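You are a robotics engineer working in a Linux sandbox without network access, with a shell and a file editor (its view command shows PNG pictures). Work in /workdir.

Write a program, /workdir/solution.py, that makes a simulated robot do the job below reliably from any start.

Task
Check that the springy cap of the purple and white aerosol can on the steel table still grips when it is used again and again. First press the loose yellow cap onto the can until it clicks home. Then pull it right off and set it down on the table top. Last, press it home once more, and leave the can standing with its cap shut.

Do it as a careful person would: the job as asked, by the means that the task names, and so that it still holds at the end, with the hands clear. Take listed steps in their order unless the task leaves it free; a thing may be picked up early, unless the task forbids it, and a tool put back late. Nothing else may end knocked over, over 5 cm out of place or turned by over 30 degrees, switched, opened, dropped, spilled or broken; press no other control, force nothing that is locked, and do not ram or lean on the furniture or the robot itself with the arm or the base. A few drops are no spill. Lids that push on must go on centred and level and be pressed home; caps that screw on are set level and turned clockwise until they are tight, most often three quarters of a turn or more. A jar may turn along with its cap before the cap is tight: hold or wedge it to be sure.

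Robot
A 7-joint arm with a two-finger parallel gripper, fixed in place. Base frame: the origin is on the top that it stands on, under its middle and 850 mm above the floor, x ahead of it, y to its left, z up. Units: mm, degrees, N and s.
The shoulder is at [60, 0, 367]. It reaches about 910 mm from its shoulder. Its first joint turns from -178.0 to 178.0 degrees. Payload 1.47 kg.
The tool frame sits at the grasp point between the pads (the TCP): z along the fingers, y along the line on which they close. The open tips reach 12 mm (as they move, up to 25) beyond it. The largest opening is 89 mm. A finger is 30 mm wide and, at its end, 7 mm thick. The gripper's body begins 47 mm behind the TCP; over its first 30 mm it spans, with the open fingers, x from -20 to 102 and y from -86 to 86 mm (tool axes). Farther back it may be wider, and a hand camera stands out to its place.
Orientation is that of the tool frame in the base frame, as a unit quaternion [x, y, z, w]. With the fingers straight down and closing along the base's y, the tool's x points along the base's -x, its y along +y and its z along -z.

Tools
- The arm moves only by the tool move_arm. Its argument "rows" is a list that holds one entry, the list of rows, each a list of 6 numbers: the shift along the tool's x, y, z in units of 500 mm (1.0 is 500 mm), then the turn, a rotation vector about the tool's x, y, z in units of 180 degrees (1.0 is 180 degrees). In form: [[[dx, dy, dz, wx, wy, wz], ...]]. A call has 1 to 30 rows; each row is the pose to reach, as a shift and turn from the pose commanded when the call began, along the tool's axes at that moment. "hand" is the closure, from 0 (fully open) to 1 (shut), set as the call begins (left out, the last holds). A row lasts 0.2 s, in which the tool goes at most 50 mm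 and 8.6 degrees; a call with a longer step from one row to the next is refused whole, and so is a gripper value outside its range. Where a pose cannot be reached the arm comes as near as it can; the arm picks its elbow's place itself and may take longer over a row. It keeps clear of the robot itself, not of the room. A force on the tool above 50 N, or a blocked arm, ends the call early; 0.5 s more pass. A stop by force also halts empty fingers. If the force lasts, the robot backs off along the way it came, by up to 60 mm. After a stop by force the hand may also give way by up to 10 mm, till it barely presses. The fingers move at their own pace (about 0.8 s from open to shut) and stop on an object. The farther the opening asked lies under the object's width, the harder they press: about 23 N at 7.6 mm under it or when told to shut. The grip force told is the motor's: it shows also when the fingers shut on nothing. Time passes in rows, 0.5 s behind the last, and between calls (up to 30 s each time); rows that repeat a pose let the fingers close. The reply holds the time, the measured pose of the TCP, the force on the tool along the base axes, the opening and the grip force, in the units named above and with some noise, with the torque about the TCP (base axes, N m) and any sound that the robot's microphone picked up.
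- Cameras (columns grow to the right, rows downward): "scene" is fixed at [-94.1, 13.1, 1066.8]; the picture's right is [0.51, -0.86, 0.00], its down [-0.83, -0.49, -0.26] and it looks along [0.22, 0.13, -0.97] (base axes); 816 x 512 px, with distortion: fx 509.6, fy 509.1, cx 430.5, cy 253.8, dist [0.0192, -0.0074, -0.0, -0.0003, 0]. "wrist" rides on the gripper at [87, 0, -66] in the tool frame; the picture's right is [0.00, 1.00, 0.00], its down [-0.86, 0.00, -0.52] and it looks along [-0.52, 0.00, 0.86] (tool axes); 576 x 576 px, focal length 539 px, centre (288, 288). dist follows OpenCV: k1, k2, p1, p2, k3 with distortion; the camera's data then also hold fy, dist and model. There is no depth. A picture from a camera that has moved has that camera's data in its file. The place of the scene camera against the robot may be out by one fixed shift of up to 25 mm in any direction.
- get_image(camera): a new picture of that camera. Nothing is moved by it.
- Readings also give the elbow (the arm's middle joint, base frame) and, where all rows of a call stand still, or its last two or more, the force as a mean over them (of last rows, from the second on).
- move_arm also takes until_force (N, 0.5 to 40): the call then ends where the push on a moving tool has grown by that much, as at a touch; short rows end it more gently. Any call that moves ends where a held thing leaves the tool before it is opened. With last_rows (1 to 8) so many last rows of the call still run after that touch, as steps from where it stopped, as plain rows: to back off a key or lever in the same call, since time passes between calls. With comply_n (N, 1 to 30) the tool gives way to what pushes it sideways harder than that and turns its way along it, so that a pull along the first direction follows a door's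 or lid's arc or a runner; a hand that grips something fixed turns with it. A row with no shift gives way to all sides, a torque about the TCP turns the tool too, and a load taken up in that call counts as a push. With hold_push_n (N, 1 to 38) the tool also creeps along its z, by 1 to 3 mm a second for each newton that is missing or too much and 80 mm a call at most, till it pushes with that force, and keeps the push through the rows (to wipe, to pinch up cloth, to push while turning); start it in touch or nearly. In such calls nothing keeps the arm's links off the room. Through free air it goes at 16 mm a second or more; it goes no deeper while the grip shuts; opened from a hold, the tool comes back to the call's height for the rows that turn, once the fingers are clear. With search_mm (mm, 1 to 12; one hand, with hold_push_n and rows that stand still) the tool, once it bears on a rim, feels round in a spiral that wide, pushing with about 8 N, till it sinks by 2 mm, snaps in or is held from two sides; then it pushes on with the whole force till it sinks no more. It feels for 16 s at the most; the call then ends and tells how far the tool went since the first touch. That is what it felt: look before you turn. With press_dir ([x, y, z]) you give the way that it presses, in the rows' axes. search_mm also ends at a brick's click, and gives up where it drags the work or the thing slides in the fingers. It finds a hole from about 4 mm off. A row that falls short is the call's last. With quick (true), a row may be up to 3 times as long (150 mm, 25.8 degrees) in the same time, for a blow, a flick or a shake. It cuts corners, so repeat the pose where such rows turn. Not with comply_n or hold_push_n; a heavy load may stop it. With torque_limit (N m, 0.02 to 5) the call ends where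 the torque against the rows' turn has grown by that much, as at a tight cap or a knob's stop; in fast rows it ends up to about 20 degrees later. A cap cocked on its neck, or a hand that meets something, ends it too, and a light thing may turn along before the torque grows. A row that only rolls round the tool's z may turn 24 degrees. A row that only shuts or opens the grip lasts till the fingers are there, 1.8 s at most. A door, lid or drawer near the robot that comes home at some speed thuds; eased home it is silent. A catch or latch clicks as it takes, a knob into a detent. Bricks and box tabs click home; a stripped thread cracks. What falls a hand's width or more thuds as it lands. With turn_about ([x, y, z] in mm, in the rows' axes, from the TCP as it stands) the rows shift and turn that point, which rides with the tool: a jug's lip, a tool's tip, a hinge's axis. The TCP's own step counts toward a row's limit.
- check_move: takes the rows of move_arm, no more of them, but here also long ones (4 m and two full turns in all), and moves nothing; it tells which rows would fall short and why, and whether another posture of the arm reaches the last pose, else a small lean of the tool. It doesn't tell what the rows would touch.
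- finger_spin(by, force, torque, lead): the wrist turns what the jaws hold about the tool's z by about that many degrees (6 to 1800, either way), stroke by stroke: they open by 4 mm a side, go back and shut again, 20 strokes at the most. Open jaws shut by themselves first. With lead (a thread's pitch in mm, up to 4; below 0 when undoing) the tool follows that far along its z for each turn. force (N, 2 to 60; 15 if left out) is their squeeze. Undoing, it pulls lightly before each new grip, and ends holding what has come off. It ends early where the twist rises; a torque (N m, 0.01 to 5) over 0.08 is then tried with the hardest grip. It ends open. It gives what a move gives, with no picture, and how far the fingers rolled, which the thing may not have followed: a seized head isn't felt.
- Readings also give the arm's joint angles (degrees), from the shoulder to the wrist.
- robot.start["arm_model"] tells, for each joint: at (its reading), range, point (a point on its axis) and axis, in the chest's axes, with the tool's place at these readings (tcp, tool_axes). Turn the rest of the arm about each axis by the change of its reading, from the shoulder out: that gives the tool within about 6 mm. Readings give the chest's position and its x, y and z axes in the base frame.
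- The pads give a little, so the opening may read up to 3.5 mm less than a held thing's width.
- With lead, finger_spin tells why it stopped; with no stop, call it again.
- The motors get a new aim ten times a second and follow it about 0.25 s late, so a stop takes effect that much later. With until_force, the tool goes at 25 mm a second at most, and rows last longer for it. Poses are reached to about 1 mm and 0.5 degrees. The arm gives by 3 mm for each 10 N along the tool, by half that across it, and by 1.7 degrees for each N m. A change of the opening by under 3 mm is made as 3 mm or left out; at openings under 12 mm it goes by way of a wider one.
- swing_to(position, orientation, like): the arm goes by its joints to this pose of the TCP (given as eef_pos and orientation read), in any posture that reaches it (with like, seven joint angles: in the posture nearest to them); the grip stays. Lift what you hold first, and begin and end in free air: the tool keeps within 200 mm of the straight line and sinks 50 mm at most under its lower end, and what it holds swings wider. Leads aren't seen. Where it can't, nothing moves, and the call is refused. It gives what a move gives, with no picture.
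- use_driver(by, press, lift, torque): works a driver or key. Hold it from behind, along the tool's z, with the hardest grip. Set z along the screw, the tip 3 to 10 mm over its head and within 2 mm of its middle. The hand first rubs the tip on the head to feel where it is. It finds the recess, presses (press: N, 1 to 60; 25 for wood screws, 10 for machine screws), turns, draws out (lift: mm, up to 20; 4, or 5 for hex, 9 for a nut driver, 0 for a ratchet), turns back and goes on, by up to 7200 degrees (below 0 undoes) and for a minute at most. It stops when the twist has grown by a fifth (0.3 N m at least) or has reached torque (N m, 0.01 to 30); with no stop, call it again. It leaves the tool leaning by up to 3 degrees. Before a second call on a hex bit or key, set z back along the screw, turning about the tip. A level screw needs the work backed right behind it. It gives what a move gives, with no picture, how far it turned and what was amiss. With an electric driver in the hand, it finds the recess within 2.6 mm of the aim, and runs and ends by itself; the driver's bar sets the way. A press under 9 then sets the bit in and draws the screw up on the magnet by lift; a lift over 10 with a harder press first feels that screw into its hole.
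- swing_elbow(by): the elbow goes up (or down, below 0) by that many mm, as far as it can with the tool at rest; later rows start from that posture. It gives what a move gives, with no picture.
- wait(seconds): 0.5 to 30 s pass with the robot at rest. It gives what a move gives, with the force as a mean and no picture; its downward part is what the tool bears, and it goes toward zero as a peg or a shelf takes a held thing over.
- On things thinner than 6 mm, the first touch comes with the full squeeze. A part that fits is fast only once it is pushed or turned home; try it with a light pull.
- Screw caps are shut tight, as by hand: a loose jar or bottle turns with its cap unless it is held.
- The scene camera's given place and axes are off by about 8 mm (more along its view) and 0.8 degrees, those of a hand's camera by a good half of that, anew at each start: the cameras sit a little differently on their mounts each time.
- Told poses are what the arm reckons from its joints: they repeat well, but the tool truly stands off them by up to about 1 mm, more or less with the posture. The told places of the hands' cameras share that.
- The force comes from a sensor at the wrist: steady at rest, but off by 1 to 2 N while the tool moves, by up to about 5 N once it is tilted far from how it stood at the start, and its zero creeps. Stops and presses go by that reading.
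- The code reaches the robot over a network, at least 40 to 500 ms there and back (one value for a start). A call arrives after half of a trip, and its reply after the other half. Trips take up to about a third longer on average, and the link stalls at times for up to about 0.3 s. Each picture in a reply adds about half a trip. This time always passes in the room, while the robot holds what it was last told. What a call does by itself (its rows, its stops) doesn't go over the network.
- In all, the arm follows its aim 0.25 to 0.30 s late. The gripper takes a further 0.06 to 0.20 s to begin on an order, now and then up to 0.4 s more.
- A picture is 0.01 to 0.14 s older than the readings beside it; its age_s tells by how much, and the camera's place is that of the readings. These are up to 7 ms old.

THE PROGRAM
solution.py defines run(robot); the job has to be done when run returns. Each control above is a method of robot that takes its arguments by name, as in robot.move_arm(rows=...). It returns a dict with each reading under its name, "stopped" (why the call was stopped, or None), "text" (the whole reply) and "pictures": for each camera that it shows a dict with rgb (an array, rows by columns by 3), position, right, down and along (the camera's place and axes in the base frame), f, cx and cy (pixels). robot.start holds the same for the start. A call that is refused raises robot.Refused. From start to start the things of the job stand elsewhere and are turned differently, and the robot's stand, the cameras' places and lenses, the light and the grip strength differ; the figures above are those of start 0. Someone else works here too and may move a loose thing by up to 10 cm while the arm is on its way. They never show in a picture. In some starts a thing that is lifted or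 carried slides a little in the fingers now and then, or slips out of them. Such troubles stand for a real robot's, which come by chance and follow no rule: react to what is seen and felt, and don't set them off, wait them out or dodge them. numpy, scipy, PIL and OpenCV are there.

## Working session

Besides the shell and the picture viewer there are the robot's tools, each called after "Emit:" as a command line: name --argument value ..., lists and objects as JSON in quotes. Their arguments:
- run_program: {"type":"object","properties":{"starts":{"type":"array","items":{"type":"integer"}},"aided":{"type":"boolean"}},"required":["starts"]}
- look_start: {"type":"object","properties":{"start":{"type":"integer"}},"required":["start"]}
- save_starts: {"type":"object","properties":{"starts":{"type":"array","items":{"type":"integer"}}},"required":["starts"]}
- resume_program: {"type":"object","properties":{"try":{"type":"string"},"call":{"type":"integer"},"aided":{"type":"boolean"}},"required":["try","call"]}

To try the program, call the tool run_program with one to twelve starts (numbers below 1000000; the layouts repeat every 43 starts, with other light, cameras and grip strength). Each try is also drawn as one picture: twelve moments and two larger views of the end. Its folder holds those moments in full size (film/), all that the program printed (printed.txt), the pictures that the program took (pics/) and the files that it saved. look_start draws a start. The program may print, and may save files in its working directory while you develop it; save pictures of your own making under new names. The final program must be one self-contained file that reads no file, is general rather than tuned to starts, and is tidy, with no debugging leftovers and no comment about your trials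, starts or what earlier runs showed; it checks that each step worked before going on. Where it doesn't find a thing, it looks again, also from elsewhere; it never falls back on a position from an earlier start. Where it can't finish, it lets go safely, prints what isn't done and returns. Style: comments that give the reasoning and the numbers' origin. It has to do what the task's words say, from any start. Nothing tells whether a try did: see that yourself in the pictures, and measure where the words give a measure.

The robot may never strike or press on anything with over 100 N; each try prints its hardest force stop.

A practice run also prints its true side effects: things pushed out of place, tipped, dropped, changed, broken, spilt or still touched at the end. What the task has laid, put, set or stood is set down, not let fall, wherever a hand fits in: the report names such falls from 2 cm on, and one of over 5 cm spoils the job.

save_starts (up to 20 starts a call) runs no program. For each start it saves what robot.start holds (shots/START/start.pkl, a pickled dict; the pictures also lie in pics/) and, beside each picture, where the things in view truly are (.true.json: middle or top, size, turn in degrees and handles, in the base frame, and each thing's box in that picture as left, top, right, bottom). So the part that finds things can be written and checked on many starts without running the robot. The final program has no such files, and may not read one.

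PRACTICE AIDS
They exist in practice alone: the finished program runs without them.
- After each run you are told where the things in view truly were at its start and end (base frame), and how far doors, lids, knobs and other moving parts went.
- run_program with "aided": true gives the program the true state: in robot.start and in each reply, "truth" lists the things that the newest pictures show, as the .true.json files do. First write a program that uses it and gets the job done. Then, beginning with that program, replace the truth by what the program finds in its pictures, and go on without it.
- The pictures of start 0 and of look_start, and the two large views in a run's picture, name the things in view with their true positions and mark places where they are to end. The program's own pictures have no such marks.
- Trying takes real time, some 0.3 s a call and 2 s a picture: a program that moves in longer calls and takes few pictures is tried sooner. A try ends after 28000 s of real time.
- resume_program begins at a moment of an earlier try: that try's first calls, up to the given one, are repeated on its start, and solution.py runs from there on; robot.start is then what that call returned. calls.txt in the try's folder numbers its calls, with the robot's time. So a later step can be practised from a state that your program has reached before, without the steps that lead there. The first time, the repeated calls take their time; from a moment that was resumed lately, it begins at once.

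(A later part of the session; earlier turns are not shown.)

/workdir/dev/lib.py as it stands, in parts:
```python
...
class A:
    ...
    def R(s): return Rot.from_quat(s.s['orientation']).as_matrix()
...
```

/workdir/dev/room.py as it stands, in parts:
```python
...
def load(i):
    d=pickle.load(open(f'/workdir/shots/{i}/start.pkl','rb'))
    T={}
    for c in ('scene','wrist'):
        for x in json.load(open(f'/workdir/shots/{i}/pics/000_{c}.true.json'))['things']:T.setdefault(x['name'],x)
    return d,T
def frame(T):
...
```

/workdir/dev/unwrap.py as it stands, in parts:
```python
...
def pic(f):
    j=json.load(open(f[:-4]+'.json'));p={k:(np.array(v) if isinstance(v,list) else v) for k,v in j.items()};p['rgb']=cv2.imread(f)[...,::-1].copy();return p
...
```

```bash
cd /workdir; cat dev/room.py; cat dev/kin.py; cat dev/unwrap.py; cat dev/mont.py; python dev/room.py; ls shots/0 shots/0/pics; cat shots/0/pics/*scene*.true.json | head -c 3000
```

```text
import pickle,json,glob,os,numpy as np,cv2
def load(i):
    d=pickle.load(open(f'/workdir/shots/{i}/start.pkl','rb'))
    T={}
    for c in ('scene','wrist'):
        for x in json.load(open(f'/workdir/shots/{i}/pics/000_{c}.true.json'))['things']:T.setdefault(x['name'],x)
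    return d,T
def frame(T):
    # room frame: origin cap, y toward wall
    if 'lid' in T:
        a=np.radians(T['lid']['yaw']);o=np.array(T['lid']['centre'][:2])
    elif 'steel side table' in T:
        t=T['steel side table'];a=np.radians(t['yaw']);R=np.array([[np.cos(a),-np.sin(a)],[np.sin(a),np.cos(a)]]);o=np.array(t['top'][:2])+R@[-53,110]
    else:
        t=T['white hand towel'];c=np.array(t['own_corners']);v=c[1,:2]-c[0,:2];a=np.radians(round(np.degrees(np.arctan2(v[1],v[0]))/45)*45)
        R=np.array([[np.cos(a),-np.sin(a)],[np.sin(a),np.cos(a)]]);o=np.array(t['centre'][:2])-R@[-7.5,168]
    R=np.array([[np.cos(a),-np.sin(a)],[np.sin(a),np.cos(a)]])
    return o,R,np.degrees(a)
def proj(p,P):
    q=np.asarray(P,float)-p['position'];x=q@p['right'];y=q@p['down'];z=q@p['along'];x=x/z;y=y/z
    if 'dist' in p:
        k1,k2,p1,p2,k3=p['dist'];r=x*x+y*y;s=1+k1*r+k2*r*r+k3*r**3
        x,y=x*s+2*p1*x*y+p2*(r+2*x*x),y*s+p1*(r+2*y*y)+2*p2*x*y
    return np.stack([p['f']*x+p['cx'],p.get('fy',p['f'])*y+p['cy']],-1)
ids=sorted(int(os.path.basename(p)) for p in glob.glob('/workdir/shots/*') if os.path.exists(p+'/start.pkl'))
if __name__=='__main__':
    for i in ids:
        d,T=load(i);o,R,a=frame(T);f=lambda p:np.round(R.T@(np.array(p[:2])-o)).astype(int)
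        can=np.array(T['aerosol can']['centre'][:2])
        lv=T.get('lever of the door to the golf den')
        print(i,'yaw',a,'cap',np.round(o),'r %.0f'%np.hypot(*(o-[60,0])),'can',can,'r %.0f'%np.hypot(*(can-[60,0])),'| room: can',f(can),'d %.0f'%np.hypot(*f(can)),'J1',f([60,0]),'eef',f(d['eef_pos']),d['eef_pos'][2],'lev',lv and f(lv['pivot']),'q',np.round(d['joint angles']).astype(int))
import numpy as np,pickle
from scipy.spatial.transform import Rotation as Rot
from scipy.optimize import least_squares
np.set_printoptions(precision=0,suppress=True,linewidth=200)
M=pickle.load(open('/workdir/shots/0/start.pkl','rb'))['arm_model']
def fk(q):
    R=np.eye(3);t=np.array([0,0,367.]);pts=[]
    for qi,q0,ax,pt in zip(q,M['at'],M['axis'],M['point']):
        pt=np.array(pt);pts.append(R@pt+t)
        r=Rot.from_rotvec(np.array(ax)*np.radians(qi-q0)).as_matrix()
        t=t+R@(pt-r@pt);R=R@r
    return R@np.array(M['tcp'])+t,R@np.array(M['tool_axes']).T,np.array(pts)
def down(yaw):
    a=np.radians(yaw);x=np.array([np.cos(a),np.sin(a),0]);z=np.array([0,0,-1.]);return np.column_stack([x,np.cross(z,x),z])
def ik(p,R,q0):
    def f(q):
        P,RR,_=fk(q);return np.r_[P-p,200*Rot.from_matrix(RR.T@R).as_rotvec(),q[2]-q0[2]]
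    s=least_squares(f,q0);return s.x
if __name__=='__main__':
    for z in (30,55,230,300,340,400):
        for r in (170,195,220,260,300,350,420):
            q=ik(np.array([60+r,0,z]),down(0),np.array([0,-20,0,150,0,40,0.]));P,R,pts=fk(q)
            print(z,r,q[[1,3,5]],'elbow',(pts[3]-[60,0,0])[[0,2]],'wrist',(pts[5]-[60,0,0])[[0,2]],end=' | ' if r in(170,220,300) else '\n')
from room import *
import sys
def pic(f):
    j=json.load(open(f[:-4]+'.json'));p={k:(np.array(v) if isinstance(v,list) else v) for k,v in j.items()};p['rgb']=cv2.imread(f)[...,::-1].copy();return p
if __name__=='__main__':
    ims=[]
    for f,c in [('../runs/023_start16/pics/017_wrist.png',(200,-152)),('../runs/023_start16/pics/022_wrist.png',(200,-152)),('../runs/023_start31/pics/022_wrist.png',(265,249)),('../runs/023_start31/pics/007_wrist.png',(266,249)),('../shots/20/pics/000_wrist.png',(419,216)),('../shots/22/pics/000_scene.png',(277,-102))]:
        p=pic(f);a0=np.arctan2(*(p['position'][:2]-c)[::-1])
        A,Z=np.meshgrid(a0+np.radians(np.arange(-80,80,.8)),np.arange(240,-20,-.5))
        uv=proj(p,np.dstack([c[0]+33*np.cos(A),c[1]+33*np.sin(A),Z])).astype(np.float32)
        im=cv2.remap(p['rgb'][...,::-1].copy(),uv[...,0],uv[...,1],cv2.INTER_LINEAR)
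        for z in range(0,240,50):cv2.line(im,(0,(240-z)*2),(15,(240-z)*2),(0,255,0))
        ims.append(im)
    cv2.imwrite('m.jpg',np.hstack(ims));print(json.load(open(f[:-4]+'.json')).keys())
    for i in ids[::3]:
        d,T=load(i);p=d['pictures']['scene'];im=p['rgb'].astype(float)
        mx=im.max(2);g=im[((mx-im.min(2))<.2*mx)&(mx>60)&(mx<245)];w=np.median(g/g.mean(1,keepdims=True),0)
        n=im/w;e=cv2.GaussianBlur((2*n[...,1]-n[...,0]-n[...,2]),(0,0),1)/(cv2.GaussianBlur(n.sum(2),(0,0),1)+30)
        print(i,np.round(w,2),[int((e>t).sum()) for t in(.05,.08,.11,.14,.17,.2)],[int((e<-t).sum()) for t in(.06,.1,.15,.2,.3,.4)])
import sys,cv2,numpy as np,os
# usage: mont.py out size cols files...
out,size,cols=sys.argv[1],int(sys.argv[2]),int(sys.argv[3]);ims=[]
for f in sys.argv[4:]:
    im=cv2.imread(f);h,w=im.shape[:2];s=size/max(h,w);im=cv2.resize(im,None,fx=s,fy=s,interpolation=cv2.INTER_AREA)
    c=np.zeros((size,size,3),np.uint8);c[:im.shape[0],:im.shape[1]]=im[:size,:size]
    p=f.split('/');cv2.putText(c,(p[-3][-8:] if len(p)>2 else '')+' '+p[-1][:9],(3,14),0,.45,(0,0,255),1);ims.append(c)
while len(ims)%cols:ims.append(ims[0]*0)
cv2.imwrite(out,np.vstack([np.hstack(ims[i:i+cols]) for i in range(0,len(ims),cols)]))
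0 yaw -45.0 cap [ 57. 269.] r 269 can [201. 187.] r 234 | room: can [160  44] d 166 J1 [ 193 -188] eef [334 140] 451.8 lev [480  68] q [  61  -28  -30  119  -14   86 -145]
1 yaw -135.0 cap [ 269. -127.] r 245 can [  36. -226.] r 227 | room: can [235 -95] d 253 J1 [  58 -238] eef [ -6 104] 467.5 lev None q [-42 -25   6 118   2  87 143]
2 yaw -45.0 cap [ 92. 304.] r 306 can [169. 177.] r 208 | room: can [144 -35] d 148 J1 [ 192 -238] eef [ 239 -157] 188.3 lev [479  68] q [  9 -58   6 181   5  78  -9]
3 yaw -45.0 cap [127. 269.] r 277 can [402. 220.] r 407 | room: can [229 160] d 279 J1 [ 143 -238] eef [118  40] 370.1 lev None q [  41  -40    7  144    5   76 -135]
4 yaw -135.0 cap [ 269. -127.] r 245 can [ 105. -238.] r 242 | room: can [194 -37] d 197 J1 [  58 -238] eef [-58  78] 381.2 lev None q [-32 -28   6 134   3  74 152]
5 yaw -90.0 cap [280. 100.] r 242 can [ 225. -128.] r 209 | room: can [228 -55] d 235 J1 [ 100 -220] eef [-94  60] 425.4 lev None q [  54  -28  -15  126   -7   81 -138]
6 yaw -45.0 cap [ 56. 269.] r 269 can [263. 233.] r 309 | room: can [172 121] d 210 J1 [ 193 -187] eef [53 75] 462.0 lev None q [  64  -35    6  126    3   89 -111]
7 yaw -45.0 cap [ 92. 304.] r 306 can [205. 142.] r 203 | room: can [194 -35] d 197 J1 [ 192 -238] eef [ 97 108] 435.3 lev None q [  52  -24    6  122    2   81 -122]
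8 yaw -180.0 cap [ 100. -280.] r 283 can [  42. -170.] r 171 | room: can [  58 -110] d 124 J1 [  40 -280] eef [ 0 64] 427.1 lev None q [-90 -26   6 125   2  80  94]
9 yaw -45.0 cap [127. 269.] r 277 can [355. 144.] r 328 | room: can [250  73] d 260 J1 [ 143 -238] eef [-101   65] 470.9 lev None q [ 77 -17   6 110   2  86 -98]
10 yaw -180.0 cap [ 100. -280.] r 283 can [  94. -189.] r 192 | room: can [  6 -91] d 91 J1 [  40 -280] eef [-176   13] 416.3 lev None q [-59 -22   4 124   2  78 125]
11 yaw -45.0 cap [127. 269.] r 277 can [197. 220.] r 259 | room: can [84 15] d 85 J1 [ 143 -237] eef [304  68] 372.1 lev [480  68] q [  85  -47  -50  132  -34   84 -130]
12 yaw -90.0 cap [230. 100.] r 197 can [366. -81.] r 317 | room: can [182 136] d 227 J1 [ 100 -170] eef [274 141] 383.1 lev [480  68] q [-40 -24   9 131   4  73 147]
13 yaw -90.0 cap [280.   0.] r 220 can [ 108. -194.] r 200 | room: can [ 194 -172] d 259 J1 [   0 -220] eef [306 114] 440.3 lev [480  67] q [-29  -5 -13 104  -1  81 138]
14 yaw -90.0 cap [280.   0.] r 220 can [ 171. -175.] r 207 | room: can [ 175 -109] d 206 J1 [   0 -220] eef [ 88 102] 402.6 lev None q [-33 -30  14 131   7  78 158]
15 yaw 180.0 cap [ 150. -230.] r 247 can [  29. -193.] r 195 | room: can [121 -37] d 127 J1 [  90 -230] eef [89 85] 341.1 lev None q [-96 -32   5 143   3  68  88]
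16 yaw -90.0 cap [280.  50.] r 226 can [ 200. -152.] r 207 | room: can [202 -80] d 217 J1 [  50 -220] eef [243 140] 387.1 lev [480  67] q [-49 -14  19 121   5  73 148]
17 yaw -45.0 cap [127. 269.] r 277 can [331. 202.] r 338 | room: can [192  97] d 215 J1 [ 143 -237] eef [308  54] 378.2 lev [480  68] q [  76  -44  -45  133  -30   83 -135]
18 yaw -90.0 cap [280.   0.] r 220 can [ 107. -221.] r 226 | room: can [ 221 -173] d 281 J1 [   0 -220] eef [ 431 -153] 443.6 lev [480  67] q [-83  -8   2 107   0  82  99]
19 yaw -45.0 cap [127. 269.] r 277 can [230. 190.] r 255 | room: can [129  17] d 130 J1 [ 143 -237] eef [159 108] 461.1 lev None q [  44  -25   -2  119   -1   86 -137]
20 yaw -45.0 cap [128. 269.] r 277 can [419. 216.] r 419 | room: can [244 169] d 297 J1 [ 142 -238] eef [380  -5] 395.8 lev [480  67] q [  81  -62  -50  128  -43   99 -136]
21 yaw -135.0 cap [ 198. -198.] r 242 can [  66. -222.] r 222 | room: can [110 -77] d 134 J1 [ -42 -238] eef [389 -29] 408.5 lev [480  67] q [-109    0    0  104    0   76   71]
22 yaw -90.0 cap [230. 100.] r 197 can [ 277. -102.] r 240 | room: can [202  47] d 207 J1 [ 100 -170] eef [89 90] 465.2 lev None q [  57  -53  -30  128  -24  100 -146]
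23 yaw -135.0 cap [ 198. -198.] r 241 can [  28. -225.] r 227 | room: can [ 139 -101] d 172 J1 [ -42 -238] eef [ 1 40] 437.8 lev None q [-62 -39   6 132   4  86 122]
24 yaw -135.0 cap [ 198. -198.] r 241 can [  52. -185.] r 185 | room: can [  94 -112] d 146 J1 [ -42 -238] eef [-47 109] 462.8 lev None q [-34 -25  -8 119  -4  86 139]
25 yaw -90.0 cap [280. 100.] r 242 can [254. -84.] r 211 | room: can [184 -26] d 186 J1 [ 100 -220] eef [-176   77] 420.5 lev None q [  37  -14    5  116    1   78 -138]
26 yaw -45.0 cap [163. 233.] r 255 can [348. 204.] r 353 | room: can [151 110] d 187 J1 [  92 -238] eef [-17  33] 390.1 lev None q [  59  -37    6  139    4   78 -117]
27 yaw -45.0 cap [163. 233.] r 255 can [393. 232.] r 406 | room: can [163 162] d 230 J1 [  92 -238] eef [-64  95] 430.1 lev None q [  63  -22    6  122    2   80 -112]
28 yaw -45.0 cap [ 92. 304.] r 306 can [286. 162.] r 278 | room: can [238  37] d 241 J1 [ 192 -238] eef [-5 50] 469.3 lev None q [  70  -25    7  117    3   87 -104]
29 yaw -90.0 cap [280.   0.] r 220 can [ 155. -191.] r 213 | room: can [ 191 -125] d 228 J1 [   0 -220] eef [242 135] 382.0 lev [480  67] q [-46  -9  10 118   2  71 144]
30 yaw -90.0 cap [230. 100.] r 197 can [ 338. -132.] r 308 | room: can [232 108] d 256 J1 [ 100 -170] eef [89 90] 463.7 lev None q [  57  -53  -30  128  -24  100 -146]
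31 yaw -45.0 cap [ 92. 304.] r 306 can [266. 249.] r 323 | room: can [162  84] d 182 J1 [ 192 -238] eef [245 100] 380.5 lev [479  68] q [  52  -28  -13  134   -6   74 -138]
32 yaw -135.0 cap [ 268. -127.] r 244 can [  97. -186.] r 190 | room: can [163 -80] d 182 J1 [  57 -237] eef [312 -40] 428.4 lev [479  67] q [-104  -31    5  128    3   82   80]
33 yaw -45.0 cap [127. 269.] r 277 can [341. 194.] r 341 | room: can [205  99] d 228 J1 [ 143 -237] eef [362  80] 400.7 lev [480  68] q [  86  -41  -56  121  -33   86 -140]
34 yaw -135.0 cap [ 269. -127.] r 245 can [ 128. -172.] r 185 | room: can [132 -68] d 148 J1 [  58 -238] eef [-153   24] 415.0 lev None q [  70  -54  -48  126  -37   96 -148]
35 yaw -135.0 cap [304. -92.] r 261 can [  78. -189.] r 190 | room: can [228 -91] d 245 J1 [ 107 -238] eef [107 109] 367.3 lev None q [-51 -26   5 135   2  71 133]
36 yaw -90.0 cap [280.   0.] r 220 can [ 158. -218.] r 239 | room: can [ 218 -122] d 250 J1 [   0 -220] eef [-46 109] 440.3 lev None q [  77  -48  -44  123  -31   95 -139]
37 yaw -90.0 cap [280.  50.] r 226 can [234. -48.] r 180 | room: can [ 98 -46] d 108 J1 [  50 -220] eef [202 157] 361.4 lev [480  67] q [-46 -14  21 125   6  68 153]
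38 yaw -135.0 cap [ 198. -198.] r 242 can [  22. -213.] r 216 | room: can [ 135 -114] d 177 J1 [ -42 -238] eef [168 114] 455.6 lev None q [-80 -13   4 110   1  84 103]
40 yaw -90.0 cap [230. 100.] r 197 can [344. -89.] r 298 | room: can [189 114] d 221 J1 [ 100 -170] eef [30 83] 465.0 lev None q [  66  -50  -28  128  -21   99 -136]
41 yaw -180.0 cap [ 150. -280.] r 294 can [  11. -189.] r 195 | room: can [139 -91] d 166 J1 [  90 -280] eef [350 109] 418.9 lev [480  68] q [-126   -2    2  104    0   78   56]
42 yaw -135.0 cap [234. -91.] r 196 can [ 143. -194.] r 211 | room: can [137   9] d 137 J1 [  59 -187] eef [342  80] 391.4 lev [481  68] q [-96 -17   4 124   1  73  87]
43 yaw -45.0 cap [ 56. 269.] r 269 can [201. 187.] r 234 | room: can [161  45] d 167 J1 [ 193 -187] eef [-173   -1] 410.3 lev None q [100 -13   7 117   2  76 -73]
44 yaw -135.0 cap [ 269. -127.] r 245 can [  36. -226.] r 227 | room: can [235 -95] d 253 J1 [  58 -238] eef [198  99] 400.2 lev [480  67] q [-74 -22   6 127   2  75 110]
45 yaw -45.0 cap [ 92. 304.] r 306 can [169. 177.] r 208 | room: can [144 -35] d 148 J1 [ 192 -238] eef [ 239 -156] 188.4 lev None q [  9 -58   6 181   5  78  -9]
shots/0:
pics
start.pkl

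shots/0/pics:
000_scene.json
000_scene.png
000_scene.true.json
000_wrist.json
000_wrist.png
000_wrist.true.json
{"time_s": 0.0, "things": [{"name": "aerosol can", "centre": [201.0, 187.0, 115.0], "size": [66.0, 66.0, 230.0], "yaw": -8.0, "tilt": 0, "foot_top_z": [0.0, 230.0], "box": [406, 181, 442, 244]}, {"name": "white hand towel", "centre": [170.0, 393.0, 272.0], "corners": [[109.0, 466.0, 157.0], [102.0, 459.0, 260.0], [236.0, 327.0, 144.0], [246.0, 331.0, 107.0]], "top_z": 453.0, "own_corners": [[105.0, 456.0, 73.0], [242.0, 331.0, 75.0], [246.0, 331.0, 107.0], [112.0, 464.0, 107.0]], "lies_open": 0.05, "box": [232, 58, 377, 196]}, {"name": "lever of the door to the golf den", "centre": [460.0, -42.0, 92.0], "handles": [[537.0, -21.0, 95.0], [428.0, -115.0, 95.0]], "moves": "turns", "axis": [0.76, 0.65, 0.0], "pivot": [444.0, -23.0, 91.0], "now": -0.0, "shut_open": [0.0, 40.0], "box": [570, 182, 595, 208]}]}
```

```bash
cd /workdir; ls runs; ls runs/023_start16/pics | head -60; python dev/mont.py dev/m.jpg 400 4 $(ls runs/023_start16/pics/*.png | head -12); cat runs/023_start16/pics/007_wrist.json
```

```text
002_start1
005_start28
006_start28
007_start28
008_start28
009_start28
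010_start28
011_start28
012_start28
013_start28
014_start28
015_start28
016_start28
017_start28
018_start28
019_start28
020_start28
021_start28
022_start28
023_start16
023_start22
023_start31
023_start35
023_start5
024_start28
025_start28
026_start28
027_start28
028_start28
029_start28
030_start28
031_start28
032_start28
033_start28
034_start28
035_start28
036_start28
037_start35
000_scene.json
000_scene.png
000_wrist.json
000_wrist.png
001_scene.json
001_scene.png
002_wrist.json
002_wrist.png
007_wrist.json
007_wrist.png
017_wrist.json
017_wrist.png
022_wrist.json
022_wrist.png
024_wrist.json
024_wrist.png
{"position": [217.7, -9.3, 396.4], "right": [-0.6789, 0.7342, 0.0013], "down": [0.6295, 0.5812, 0.5156], "along": [0.3778, 0.3508, -0.8569], "f": 539.3, "cx": 288.0, "cy": 288.0, "age_s": 0.018}
```

View /workdir/dev/m.jpg

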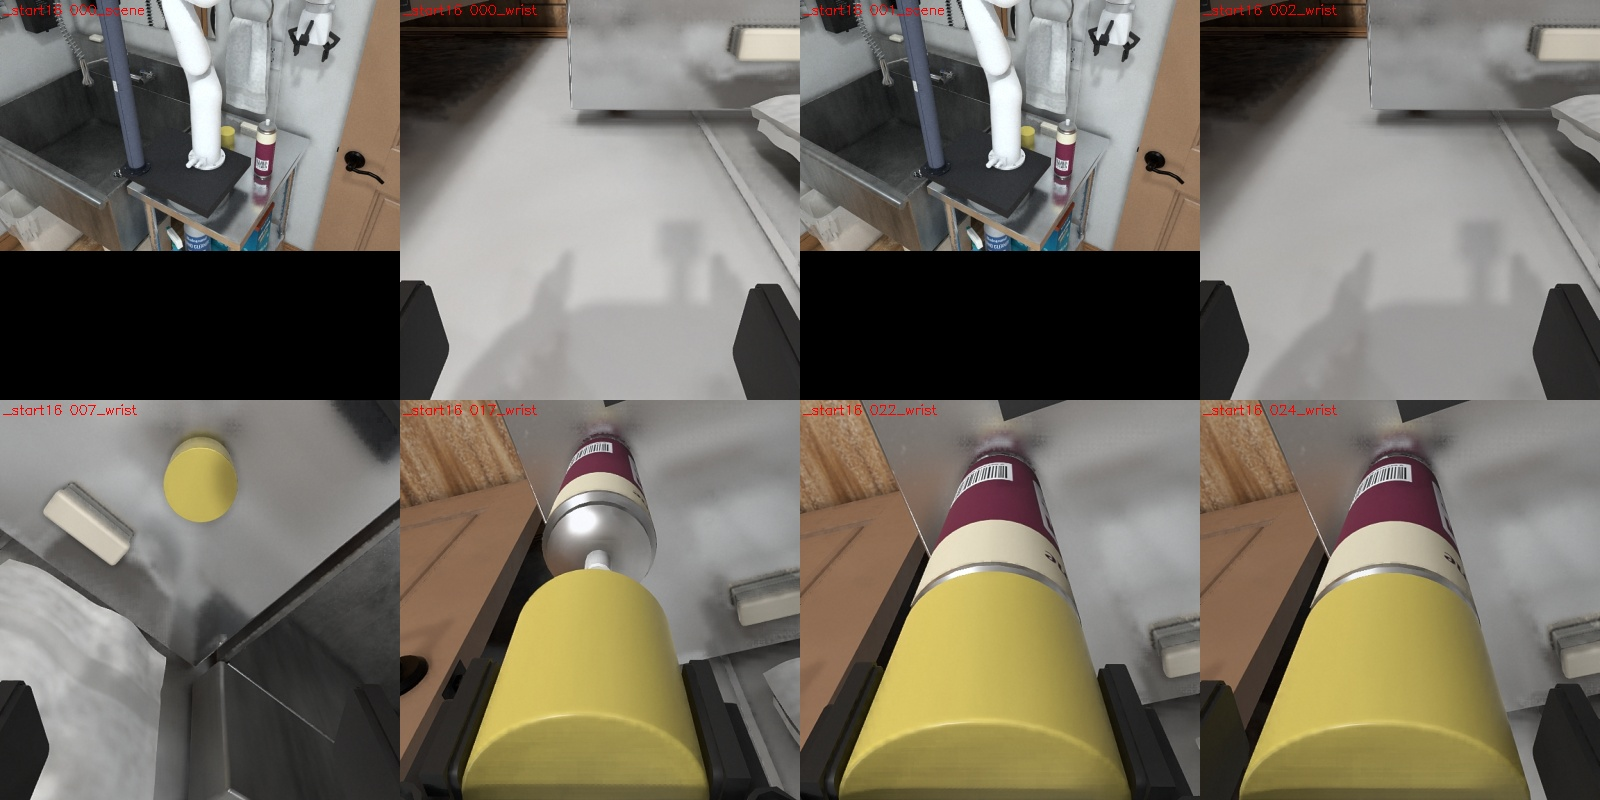

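```bash
cd /workdir/dev; cat > t1.py <<'E'
from room import *
from unwrap import pic
names={}
for i in ids:
    d,T=load(i);o,R,a=frame(T)
    for n,t in T.items():
        c=t.get('centre',t.get('top',t.get('pivot')))
        if c is not None:names.setdefault(n,[]).append((i,np.round(R.T@(np.array(c[:2])-o)).astype(int).tolist(),c[2],t.get('size')))
for n,v in names.items():print(n,len(v),v[:3])
p=pic('../runs/023_start16/pics/007_wrist.png');d,T=load(16);o,R,a=frame(T)
for u,v in[(60,160),(92,118),(185,200),(162,238)]:
    r=p['right']*(u-288)/p['f']+p['down']*(v-288)/p['f']+p['along'];P=p['position']+r*(30-p['position'][2])/r[2];print(R.T@(P[:2]-o))
E
python t1.py; cat plate.py; cat rect.py
```

```text
aerosol can 45 [(0, [160, 44], 115.0, [66.0, 66.0, 230.0]), (1, [235, -95], 115.0, [66.0, 66.0, 230.0]), (2, [144, -35], 115.0, [66.0, 66.0, 230.0])]
white hand towel 43 [(0, [-8, 168], 272.0, None), (1, [-7, 168], 272.0, None), (2, [-8, 168], 272.0, None)]
lever of the door to the golf den 18 [(0, [505, 65], 92.0, None), (2, [506, 66], 92.0, None), (11, [506, 66], 92.0, None)]
steel side table 18 [(1, [54, -110], 0.0, [420.0, 540.0]), (4, [54, -110], 0.0, [420.0, 540.0]), (5, [53, -110], 0.0, [420.0, 540.0])]
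paper roll of the paper towel holder 6 [(1, [-35, 140], 826.0, None), (5, [-35, 140], 826.0, None), (7, [-35, 140], 826.0, None)]
lid 31 [(1, [0, 0], 30.0, [66.0, 66.0, 60.0]), (2, [0, 0], 30.0, [66.0, 66.0, 60.0]), (3, [0, 0], 30.0, [66.0, 66.0, 60.0])]
nail brush 23 [(2, [49, 120], 15.0, [90.0, 32.0, 30.0]), (3, [50, 120], 15.0, [90.0, 32.0, 30.0]), (4, [50, 120], 15.0, [90.0, 32.0, 30.0])]
cold lever of the sink tap 1 [(10, [-506, 103], 138.0, None)]
[ 95.77554416 130.43482563]
[94.95242001 90.77736701]
[14.24767087 95.24918931]
[  8.53892421 131.24402734]
from room import *
ims=[]
for i in [0,1,5,8,10,12,13,15,21,22,26,32,35,37,41,42]:
    d,T=load(i);p=d['pictures']['scene'];s=1.6
    X,Y=np.meshgrid(np.arange(-230,282,s),np.arange(290,-222,-s));P=np.dstack([X,Y,X*0+100]);uv=proj(p,P).astype(np.float32)
    im=cv2.remap(p['rgb'][...,::-1].copy(),uv[...,0],uv[...,1],cv2.INTER_LINEAR);im=(255*(im/255.)**.6).astype(np.uint8)
    f=lambda x,y:(int((x+230)/s),int((290-y)/s))
    cv2.rectangle(im,f(-150,210),f(130,-130),(0,0,255),1);cv2.circle(im,f(60,0),3,(0,255,0),-1);cv2.putText(im,str(i),(3,14),0,.5,(0,0,255),1);ims.append(im)
cv2.imwrite('m.jpg',np.vstack([np.hstack(ims[i:i+4]) for i in range(0,16,4)]))
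import sys;sys.path.insert(0,'/workdir/dev')
from room import *
def rect(i,z):
    d,T=load(i);o,R,a=frame(T);p=d['pictures']['scene']
    xs=np.arange(-300,560,1.5);ys=np.arange(320,-480,-1.5);X,Y=np.meshgrid(xs,ys)
    P=np.stack([X,Y],-1)@R.T+o;P=np.dstack([P,np.full(X.shape,z)])
    uv=proj(p,P).astype(np.float32)
    im=cv2.remap(p['rgb'][:,:,::-1].copy(),uv[...,0],uv[...,1],cv2.INTER_CUBIC)
    for g in range(-400,600,100):
        cv2.line(im,(int((g+300)/1.5),0),(int((g+300)/1.5),600),(255,255,0) if g else (0,0,255),1)
        cv2.line(im,(0,int((320-g)/1.5)),(600,int((320-g)/1.5)),(255,255,0) if g else (0,0,255),1)
    c=R.T@(np.array(T['aerosol can']['centre'][:2])-o);cv2.circle(im,(int((c[0]+300)/1.5),int((320-c[1])/1.5)),22,(0,255,0),1)
    cv2.putText(im,f'{i} z{z}',(5,25),0,1,(0,0,255),2)
    return im
cv2.imwrite('dev/r.jpg',np.vstack([np.hstack([rect(20,0),rect(27,0),rect(4,0)]),np.hstack([rect(20,100),rect(27,100),rect(4,100)])]))
```

```bash
cd /workdir/dev; cat > vis.py <<'E'
import cv2
import numpy as np
from scipy.optimize import least_squares
from scipy.spatial.transform import Rotation

UP = np.array([0.0, 0.0, 1.0])
RADIUS = 33.0
CAP_HEIGHT = 60.0
SEAT = 200.0
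BAND = (10.0, 152.0)
FIRST_AXIS = np.array([60.0, 0.0])


class Shape:
    def __init__(self, low, high, solid_top, sign, hue, least_match):
        self.low, self.high, self.solid_top = low, high, solid_top
        self.sign, self.hue, self.least_match = sign, hue, least_match

    def outline(self, eye, count):
        """The four runs of the outline, as seen from eye (..., 3), in the cylinder's own axes."""
        facing = np.arctan2(eye[..., 1], eye[..., 0])[..., None]
        half = np.arccos(np.minimum(RADIUS / np.hypot(eye[..., 0], eye[..., 1]), 1))[..., None]
        t = (np.arange(count) + 0.5) / count
        top = half + 2 * t * (np.pi - half if self.solid_top else -half)
        turn = facing[..., None] + np.stack([half * (2 * t - 1), half + 0 * t, top, 0 * t - half], -2)
        z = self.low + (self.high - self.low) * np.stack([0 * t, t, 0 * t + 1, 1 - t])
        return np.stack([RADIUS * np.cos(turn), RADIUS * np.sin(turn), z + 0 * turn], -1)


CAP = Shape(0.0, CAP_HEIGHT, True, 1, 0.07, 0.5)
CAN = Shape(*BAND, False, -1, 0.11, 0.3)


def tipped(tilt):
    return Rotation.from_rotvec([tilt[0], tilt[1], 0], degrees=True).as_matrix()


class Picture:
    def __init__(self, data):
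        self.eye = np.array(data["position"], float)
        self.axes = np.array([data["right"], data["down"], data["along"]], float)
        self.focal = np.array([data["f"], data.get("fy", data["f"])], float)
        self.centre = np.array([data["cx"], data["cy"]], float)
        self.dist = data.get("dist", (0, 0, 0, 0, 0))
        rgb = np.asarray(data["rgb"], np.float32)
        self.size = np.array(rgb.shape[1::-1])
        top = rgb.max(2)
        grey = rgb[(top - rgb.min(2) < 0.25 * top) & (top > 50) & (top < 245)]
        if len(grey) > 1000:
            rgb = rgb / np.median(grey / grey.mean(1, keepdims=True), axis=0)
        rgb = cv2.GaussianBlur(rgb, (0, 0), 1.0)
        self.green = rgb @ np.float32([-1, 2, -1])
        self.hue = self.green / (rgb.sum(2) + 30)

    def pixels(self, points):
        seen = (points - self.eye) @ self.axes.T
        xy = np.clip(seen[..., :2] / np.maximum(seen[..., 2:], 1), -1.5, 1.5)
        r2 = (xy ** 2).sum(-1, keepdims=True)
        k1, k2, _, _, k3 = self.dist
        return xy * (1 + r2 * (k1 + r2 * (k2 + r2 * k3))) * self.focal + self.centre

    def inside(self, pixels):
        return ((pixels > 1) & (pixels < self.size - 2)).all(-1)

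    def sample(self, image, pixels):
        flat = map_coordinates(image, [pixels[..., 1].ravel(), pixels[..., 0].ravel()], order=1)
        return flat.reshape(pixels.shape[:-1])

    def contour(self, points):
        pixels = self.pixels(points)
        along = np.gradient(pixels, axis=-2)
        normals = along[..., ::-1] * [-1, 1] / (np.linalg.norm(along, axis=-1, keepdims=True) + 1e-9)
        return pixels, normals

    def match(self, shape, feet):
        mask = np.clip(shape.sign * self.hue / shape.hue - 0.5, 0, 1)
        middles = feet + UP * (shape.low + shape.high) / 2
        pixels, normals = self.contour(shape.outline(self.eye - feet, 10) + feet[:, None, None])
        reach = 4 * self.focal[0] / np.linalg.norm(middles - self.eye, axis=1)
        step = normals * reach[:, None, None, None]
        inner, outer = pixels - step, pixels + step
        seen = self.inside(inner) & self.inside(outer)
        gain = (self.sample(mask, inner) - self.sample(mask, outer)) * seen
        return gain.sum((1, 2)) / np.maximum(seen.sum((1, 2)), 28)

    def find(self, shape):
        grid = np.arange(-520, 521, 4.0)
        feet = np.stack(np.meshgrid(grid, grid, [0.0]), -1).reshape(-1, 3)
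        feet = feet[np.linalg.norm(feet, axis=1) < 520] + [*FIRST_AXIS, 0]
        near = cv2.dilate(np.uint8(shape.sign * self.hue > shape.hue), np.ones((15, 15)))
        sides = self.pixels(feet[:, None] + np.outer([shape.low, shape.high], UP))
        feet = feet[self.sample(near, sides).any(1)]
        if not len(feet):
            return None, 0
        scores = self.match(shape, feet)
        return feet[scores.argmax()], scores.max()
from scipy.ndimage import map_coordinates
E
cat > t2.py <<'E'
from room import *
from vis import *
import time
for i in ids:
    d,T=load(i);o,R,a=frame(T);can=np.array(T['aerosol can']['centre'][:2]);s=''
    for c in('scene','wrist'):
        t=time.time();P=Picture(d['pictures'][c])
        for sh,tr in((CAP,o),(CAN,can)):
            f,sc=P.find(sh);s+=' | %.2f %4s'%(sc,'-' if f is None else '%.0f'%np.hypot(*(f[:2]-tr)))
        s+=' t%.1f'%(time.time()-t)
    print(i,s)
E
python t2.py
```

```text
0  | 0.65   24 | 0.35   13 t0.2 | 0.01  610 | 0.01  222 t0.1
1  | 0.89   13 | 0.06   24 t0.1 | 0.04   27 | 0.00    - t0.1
2  | 0.90   16 | 0.30   17 t0.1 | 0.00    - | 0.00    - t0.1
3  | 0.68   24 | 0.39   22 t0.2 | 0.00    - | 0.41   22 t0.2
4  | 0.81    5 | 0.15   49 t0.2 | 0.01   37 | 0.00    - t0.1
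5  | 0.76   23 | 0.31   27 t0.1 | 0.52    8 | 0.00    - t0.1
6  | 0.49   31 | 0.49   19 t0.1 | 0.00    - | 0.44    7 t0.1
7  | 0.68    9 | 0.45   10 t0.1 | 0.00  526 | 0.48    5 t0.1
8  | 0.67   33 | 0.41   32 t0.1 | 0.83    4 | 0.40    6 t0.1
9  | 1.00   17 | 0.36   17 t0.1 | 0.73    5 | 0.64    5 t0.1
10  | 0.58   14 | 0.00    - t0.1 | 0.00    - | 0.00  272 t0.1
11  | 0.62   18 | 0.48   15 t0.1 | 0.00    - | 0.00    - t0.1
12  | 0.90   18 | 0.42   21 t0.1 | 0.00    - | 0.54    2 t0.1
13  | 0.79   16 | 0.37   13 t0.1 | 0.00    - | 0.00    - t0.1
14  | 0.75   16 | 0.31   13 t0.1 | 0.00    - | 0.00    - t0.1
15  | 0.85   30 | 0.44   29 t0.1 | 0.57   10 | 0.50    4 t0.1
16  | 0.52   39 | 0.85   39 t0.2 | 0.00    - | 0.01  272 t0.1
17  | 0.83   18 | 0.42   16 t0.1 | 0.00    - | 0.27    7 t0.1
18  | 0.92    8 | 0.60    7 t0.1 | 0.29  351 | 0.53   17 t0.1
19  | 0.84   29 | 0.28   30 t0.1 | 0.00    - | 0.00    - t0.1
20  | 0.74   26 | 0.50   16 t0.1 | 0.00    - | 0.59    1 t0.1
21  | 0.98   15 | 0.22   17 t0.1 | 0.54  342 | 0.91    6 t0.1
22  | 0.70   11 | 0.56   11 t0.1 | 0.00    - | 0.41    9 t0.1
23  | 0.80   35 | 0.47   34 t0.1 | 0.93    6 | 0.00    - t0.1
24  | 0.73   12 | 0.39   11 t0.1 | 0.00    - | 0.00    - t0.1
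25  | 0.79   29 | 0.06   36 t0.1 | 0.04   20 | 0.00    - t0.1
26  | 0.57   28 | 0.30   45 t0.1 | 0.79    6 | 0.60    6 t0.1
27  | 0.83   15 | 0.13   39 t0.1 | 0.71    3 | 0.31   28 t0.1
28  | 0.85    8 | 0.24    6 t0.1 | 0.82    6 | 0.52   10 t0.1
29  | 0.83    8 | 0.16   49 t0.1 | 0.00    - | 0.01  284 t0.1
30  | 0.62    4 | 0.40   16 t0.1 | 0.04   41 | 0.63    6 t0.1
31  | 0.37   56 | 0.33   22 t0.1 | 0.00    - | 0.00   41 t0.1
32  | 0.97   12 | 0.28   17 t0.1 | 0.66    8 | 0.80    4 t0.1
33  | 0.80   23 | 0.60   16 t0.1 | 0.00    - | 0.01  182 t0.1
34  | 0.77   25 | 0.44   20 t0.1 | 0.00    - | 0.00  490 t0.1
35  | 0.52    9 | 0.01  259 t0.1 | 0.70   16 | 0.00    - t0.1
36  | 0.79   32 | 0.68   30 t0.1 | 0.00    - | 0.00    - t0.1
37  | 0.68   10 | 0.41    4 t0.1 | 0.00    - | 0.00    - t0.1
38  | 0.80   22 | 0.68   21 t0.1 | 0.77    7 | 0.00    - t0.1
40  | 0.66   10 | 0.52   12 t0.1 | 0.04   27 | 0.53    5 t0.1
41  | 0.98   17 | 0.25   18 t0.1 | 0.69    2 | 0.77    1 t0.1
42  | 0.75    6 | 0.56    4 t0.1 | 0.41  308 | 0.66    2 t0.1
43  | 0.94   18 | 0.21   23 t0.1 | 0.70    5 | 0.66    3 t0.1
44  | 0.88    9 | 0.67   13 t0.1 | 0.68    8 | 0.00    - t0.1
45  | 0.83   20 | 0.18   21 t0.1 | 0.09  391 | 0.00    - t0.1
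```

```bash
cd /workdir; python dev/mont.py dev/m.jpg 400 4 shots/{18,21,42,45,3,27,35,5}/pics/000_wrist.png
```

```text
(no output)
```

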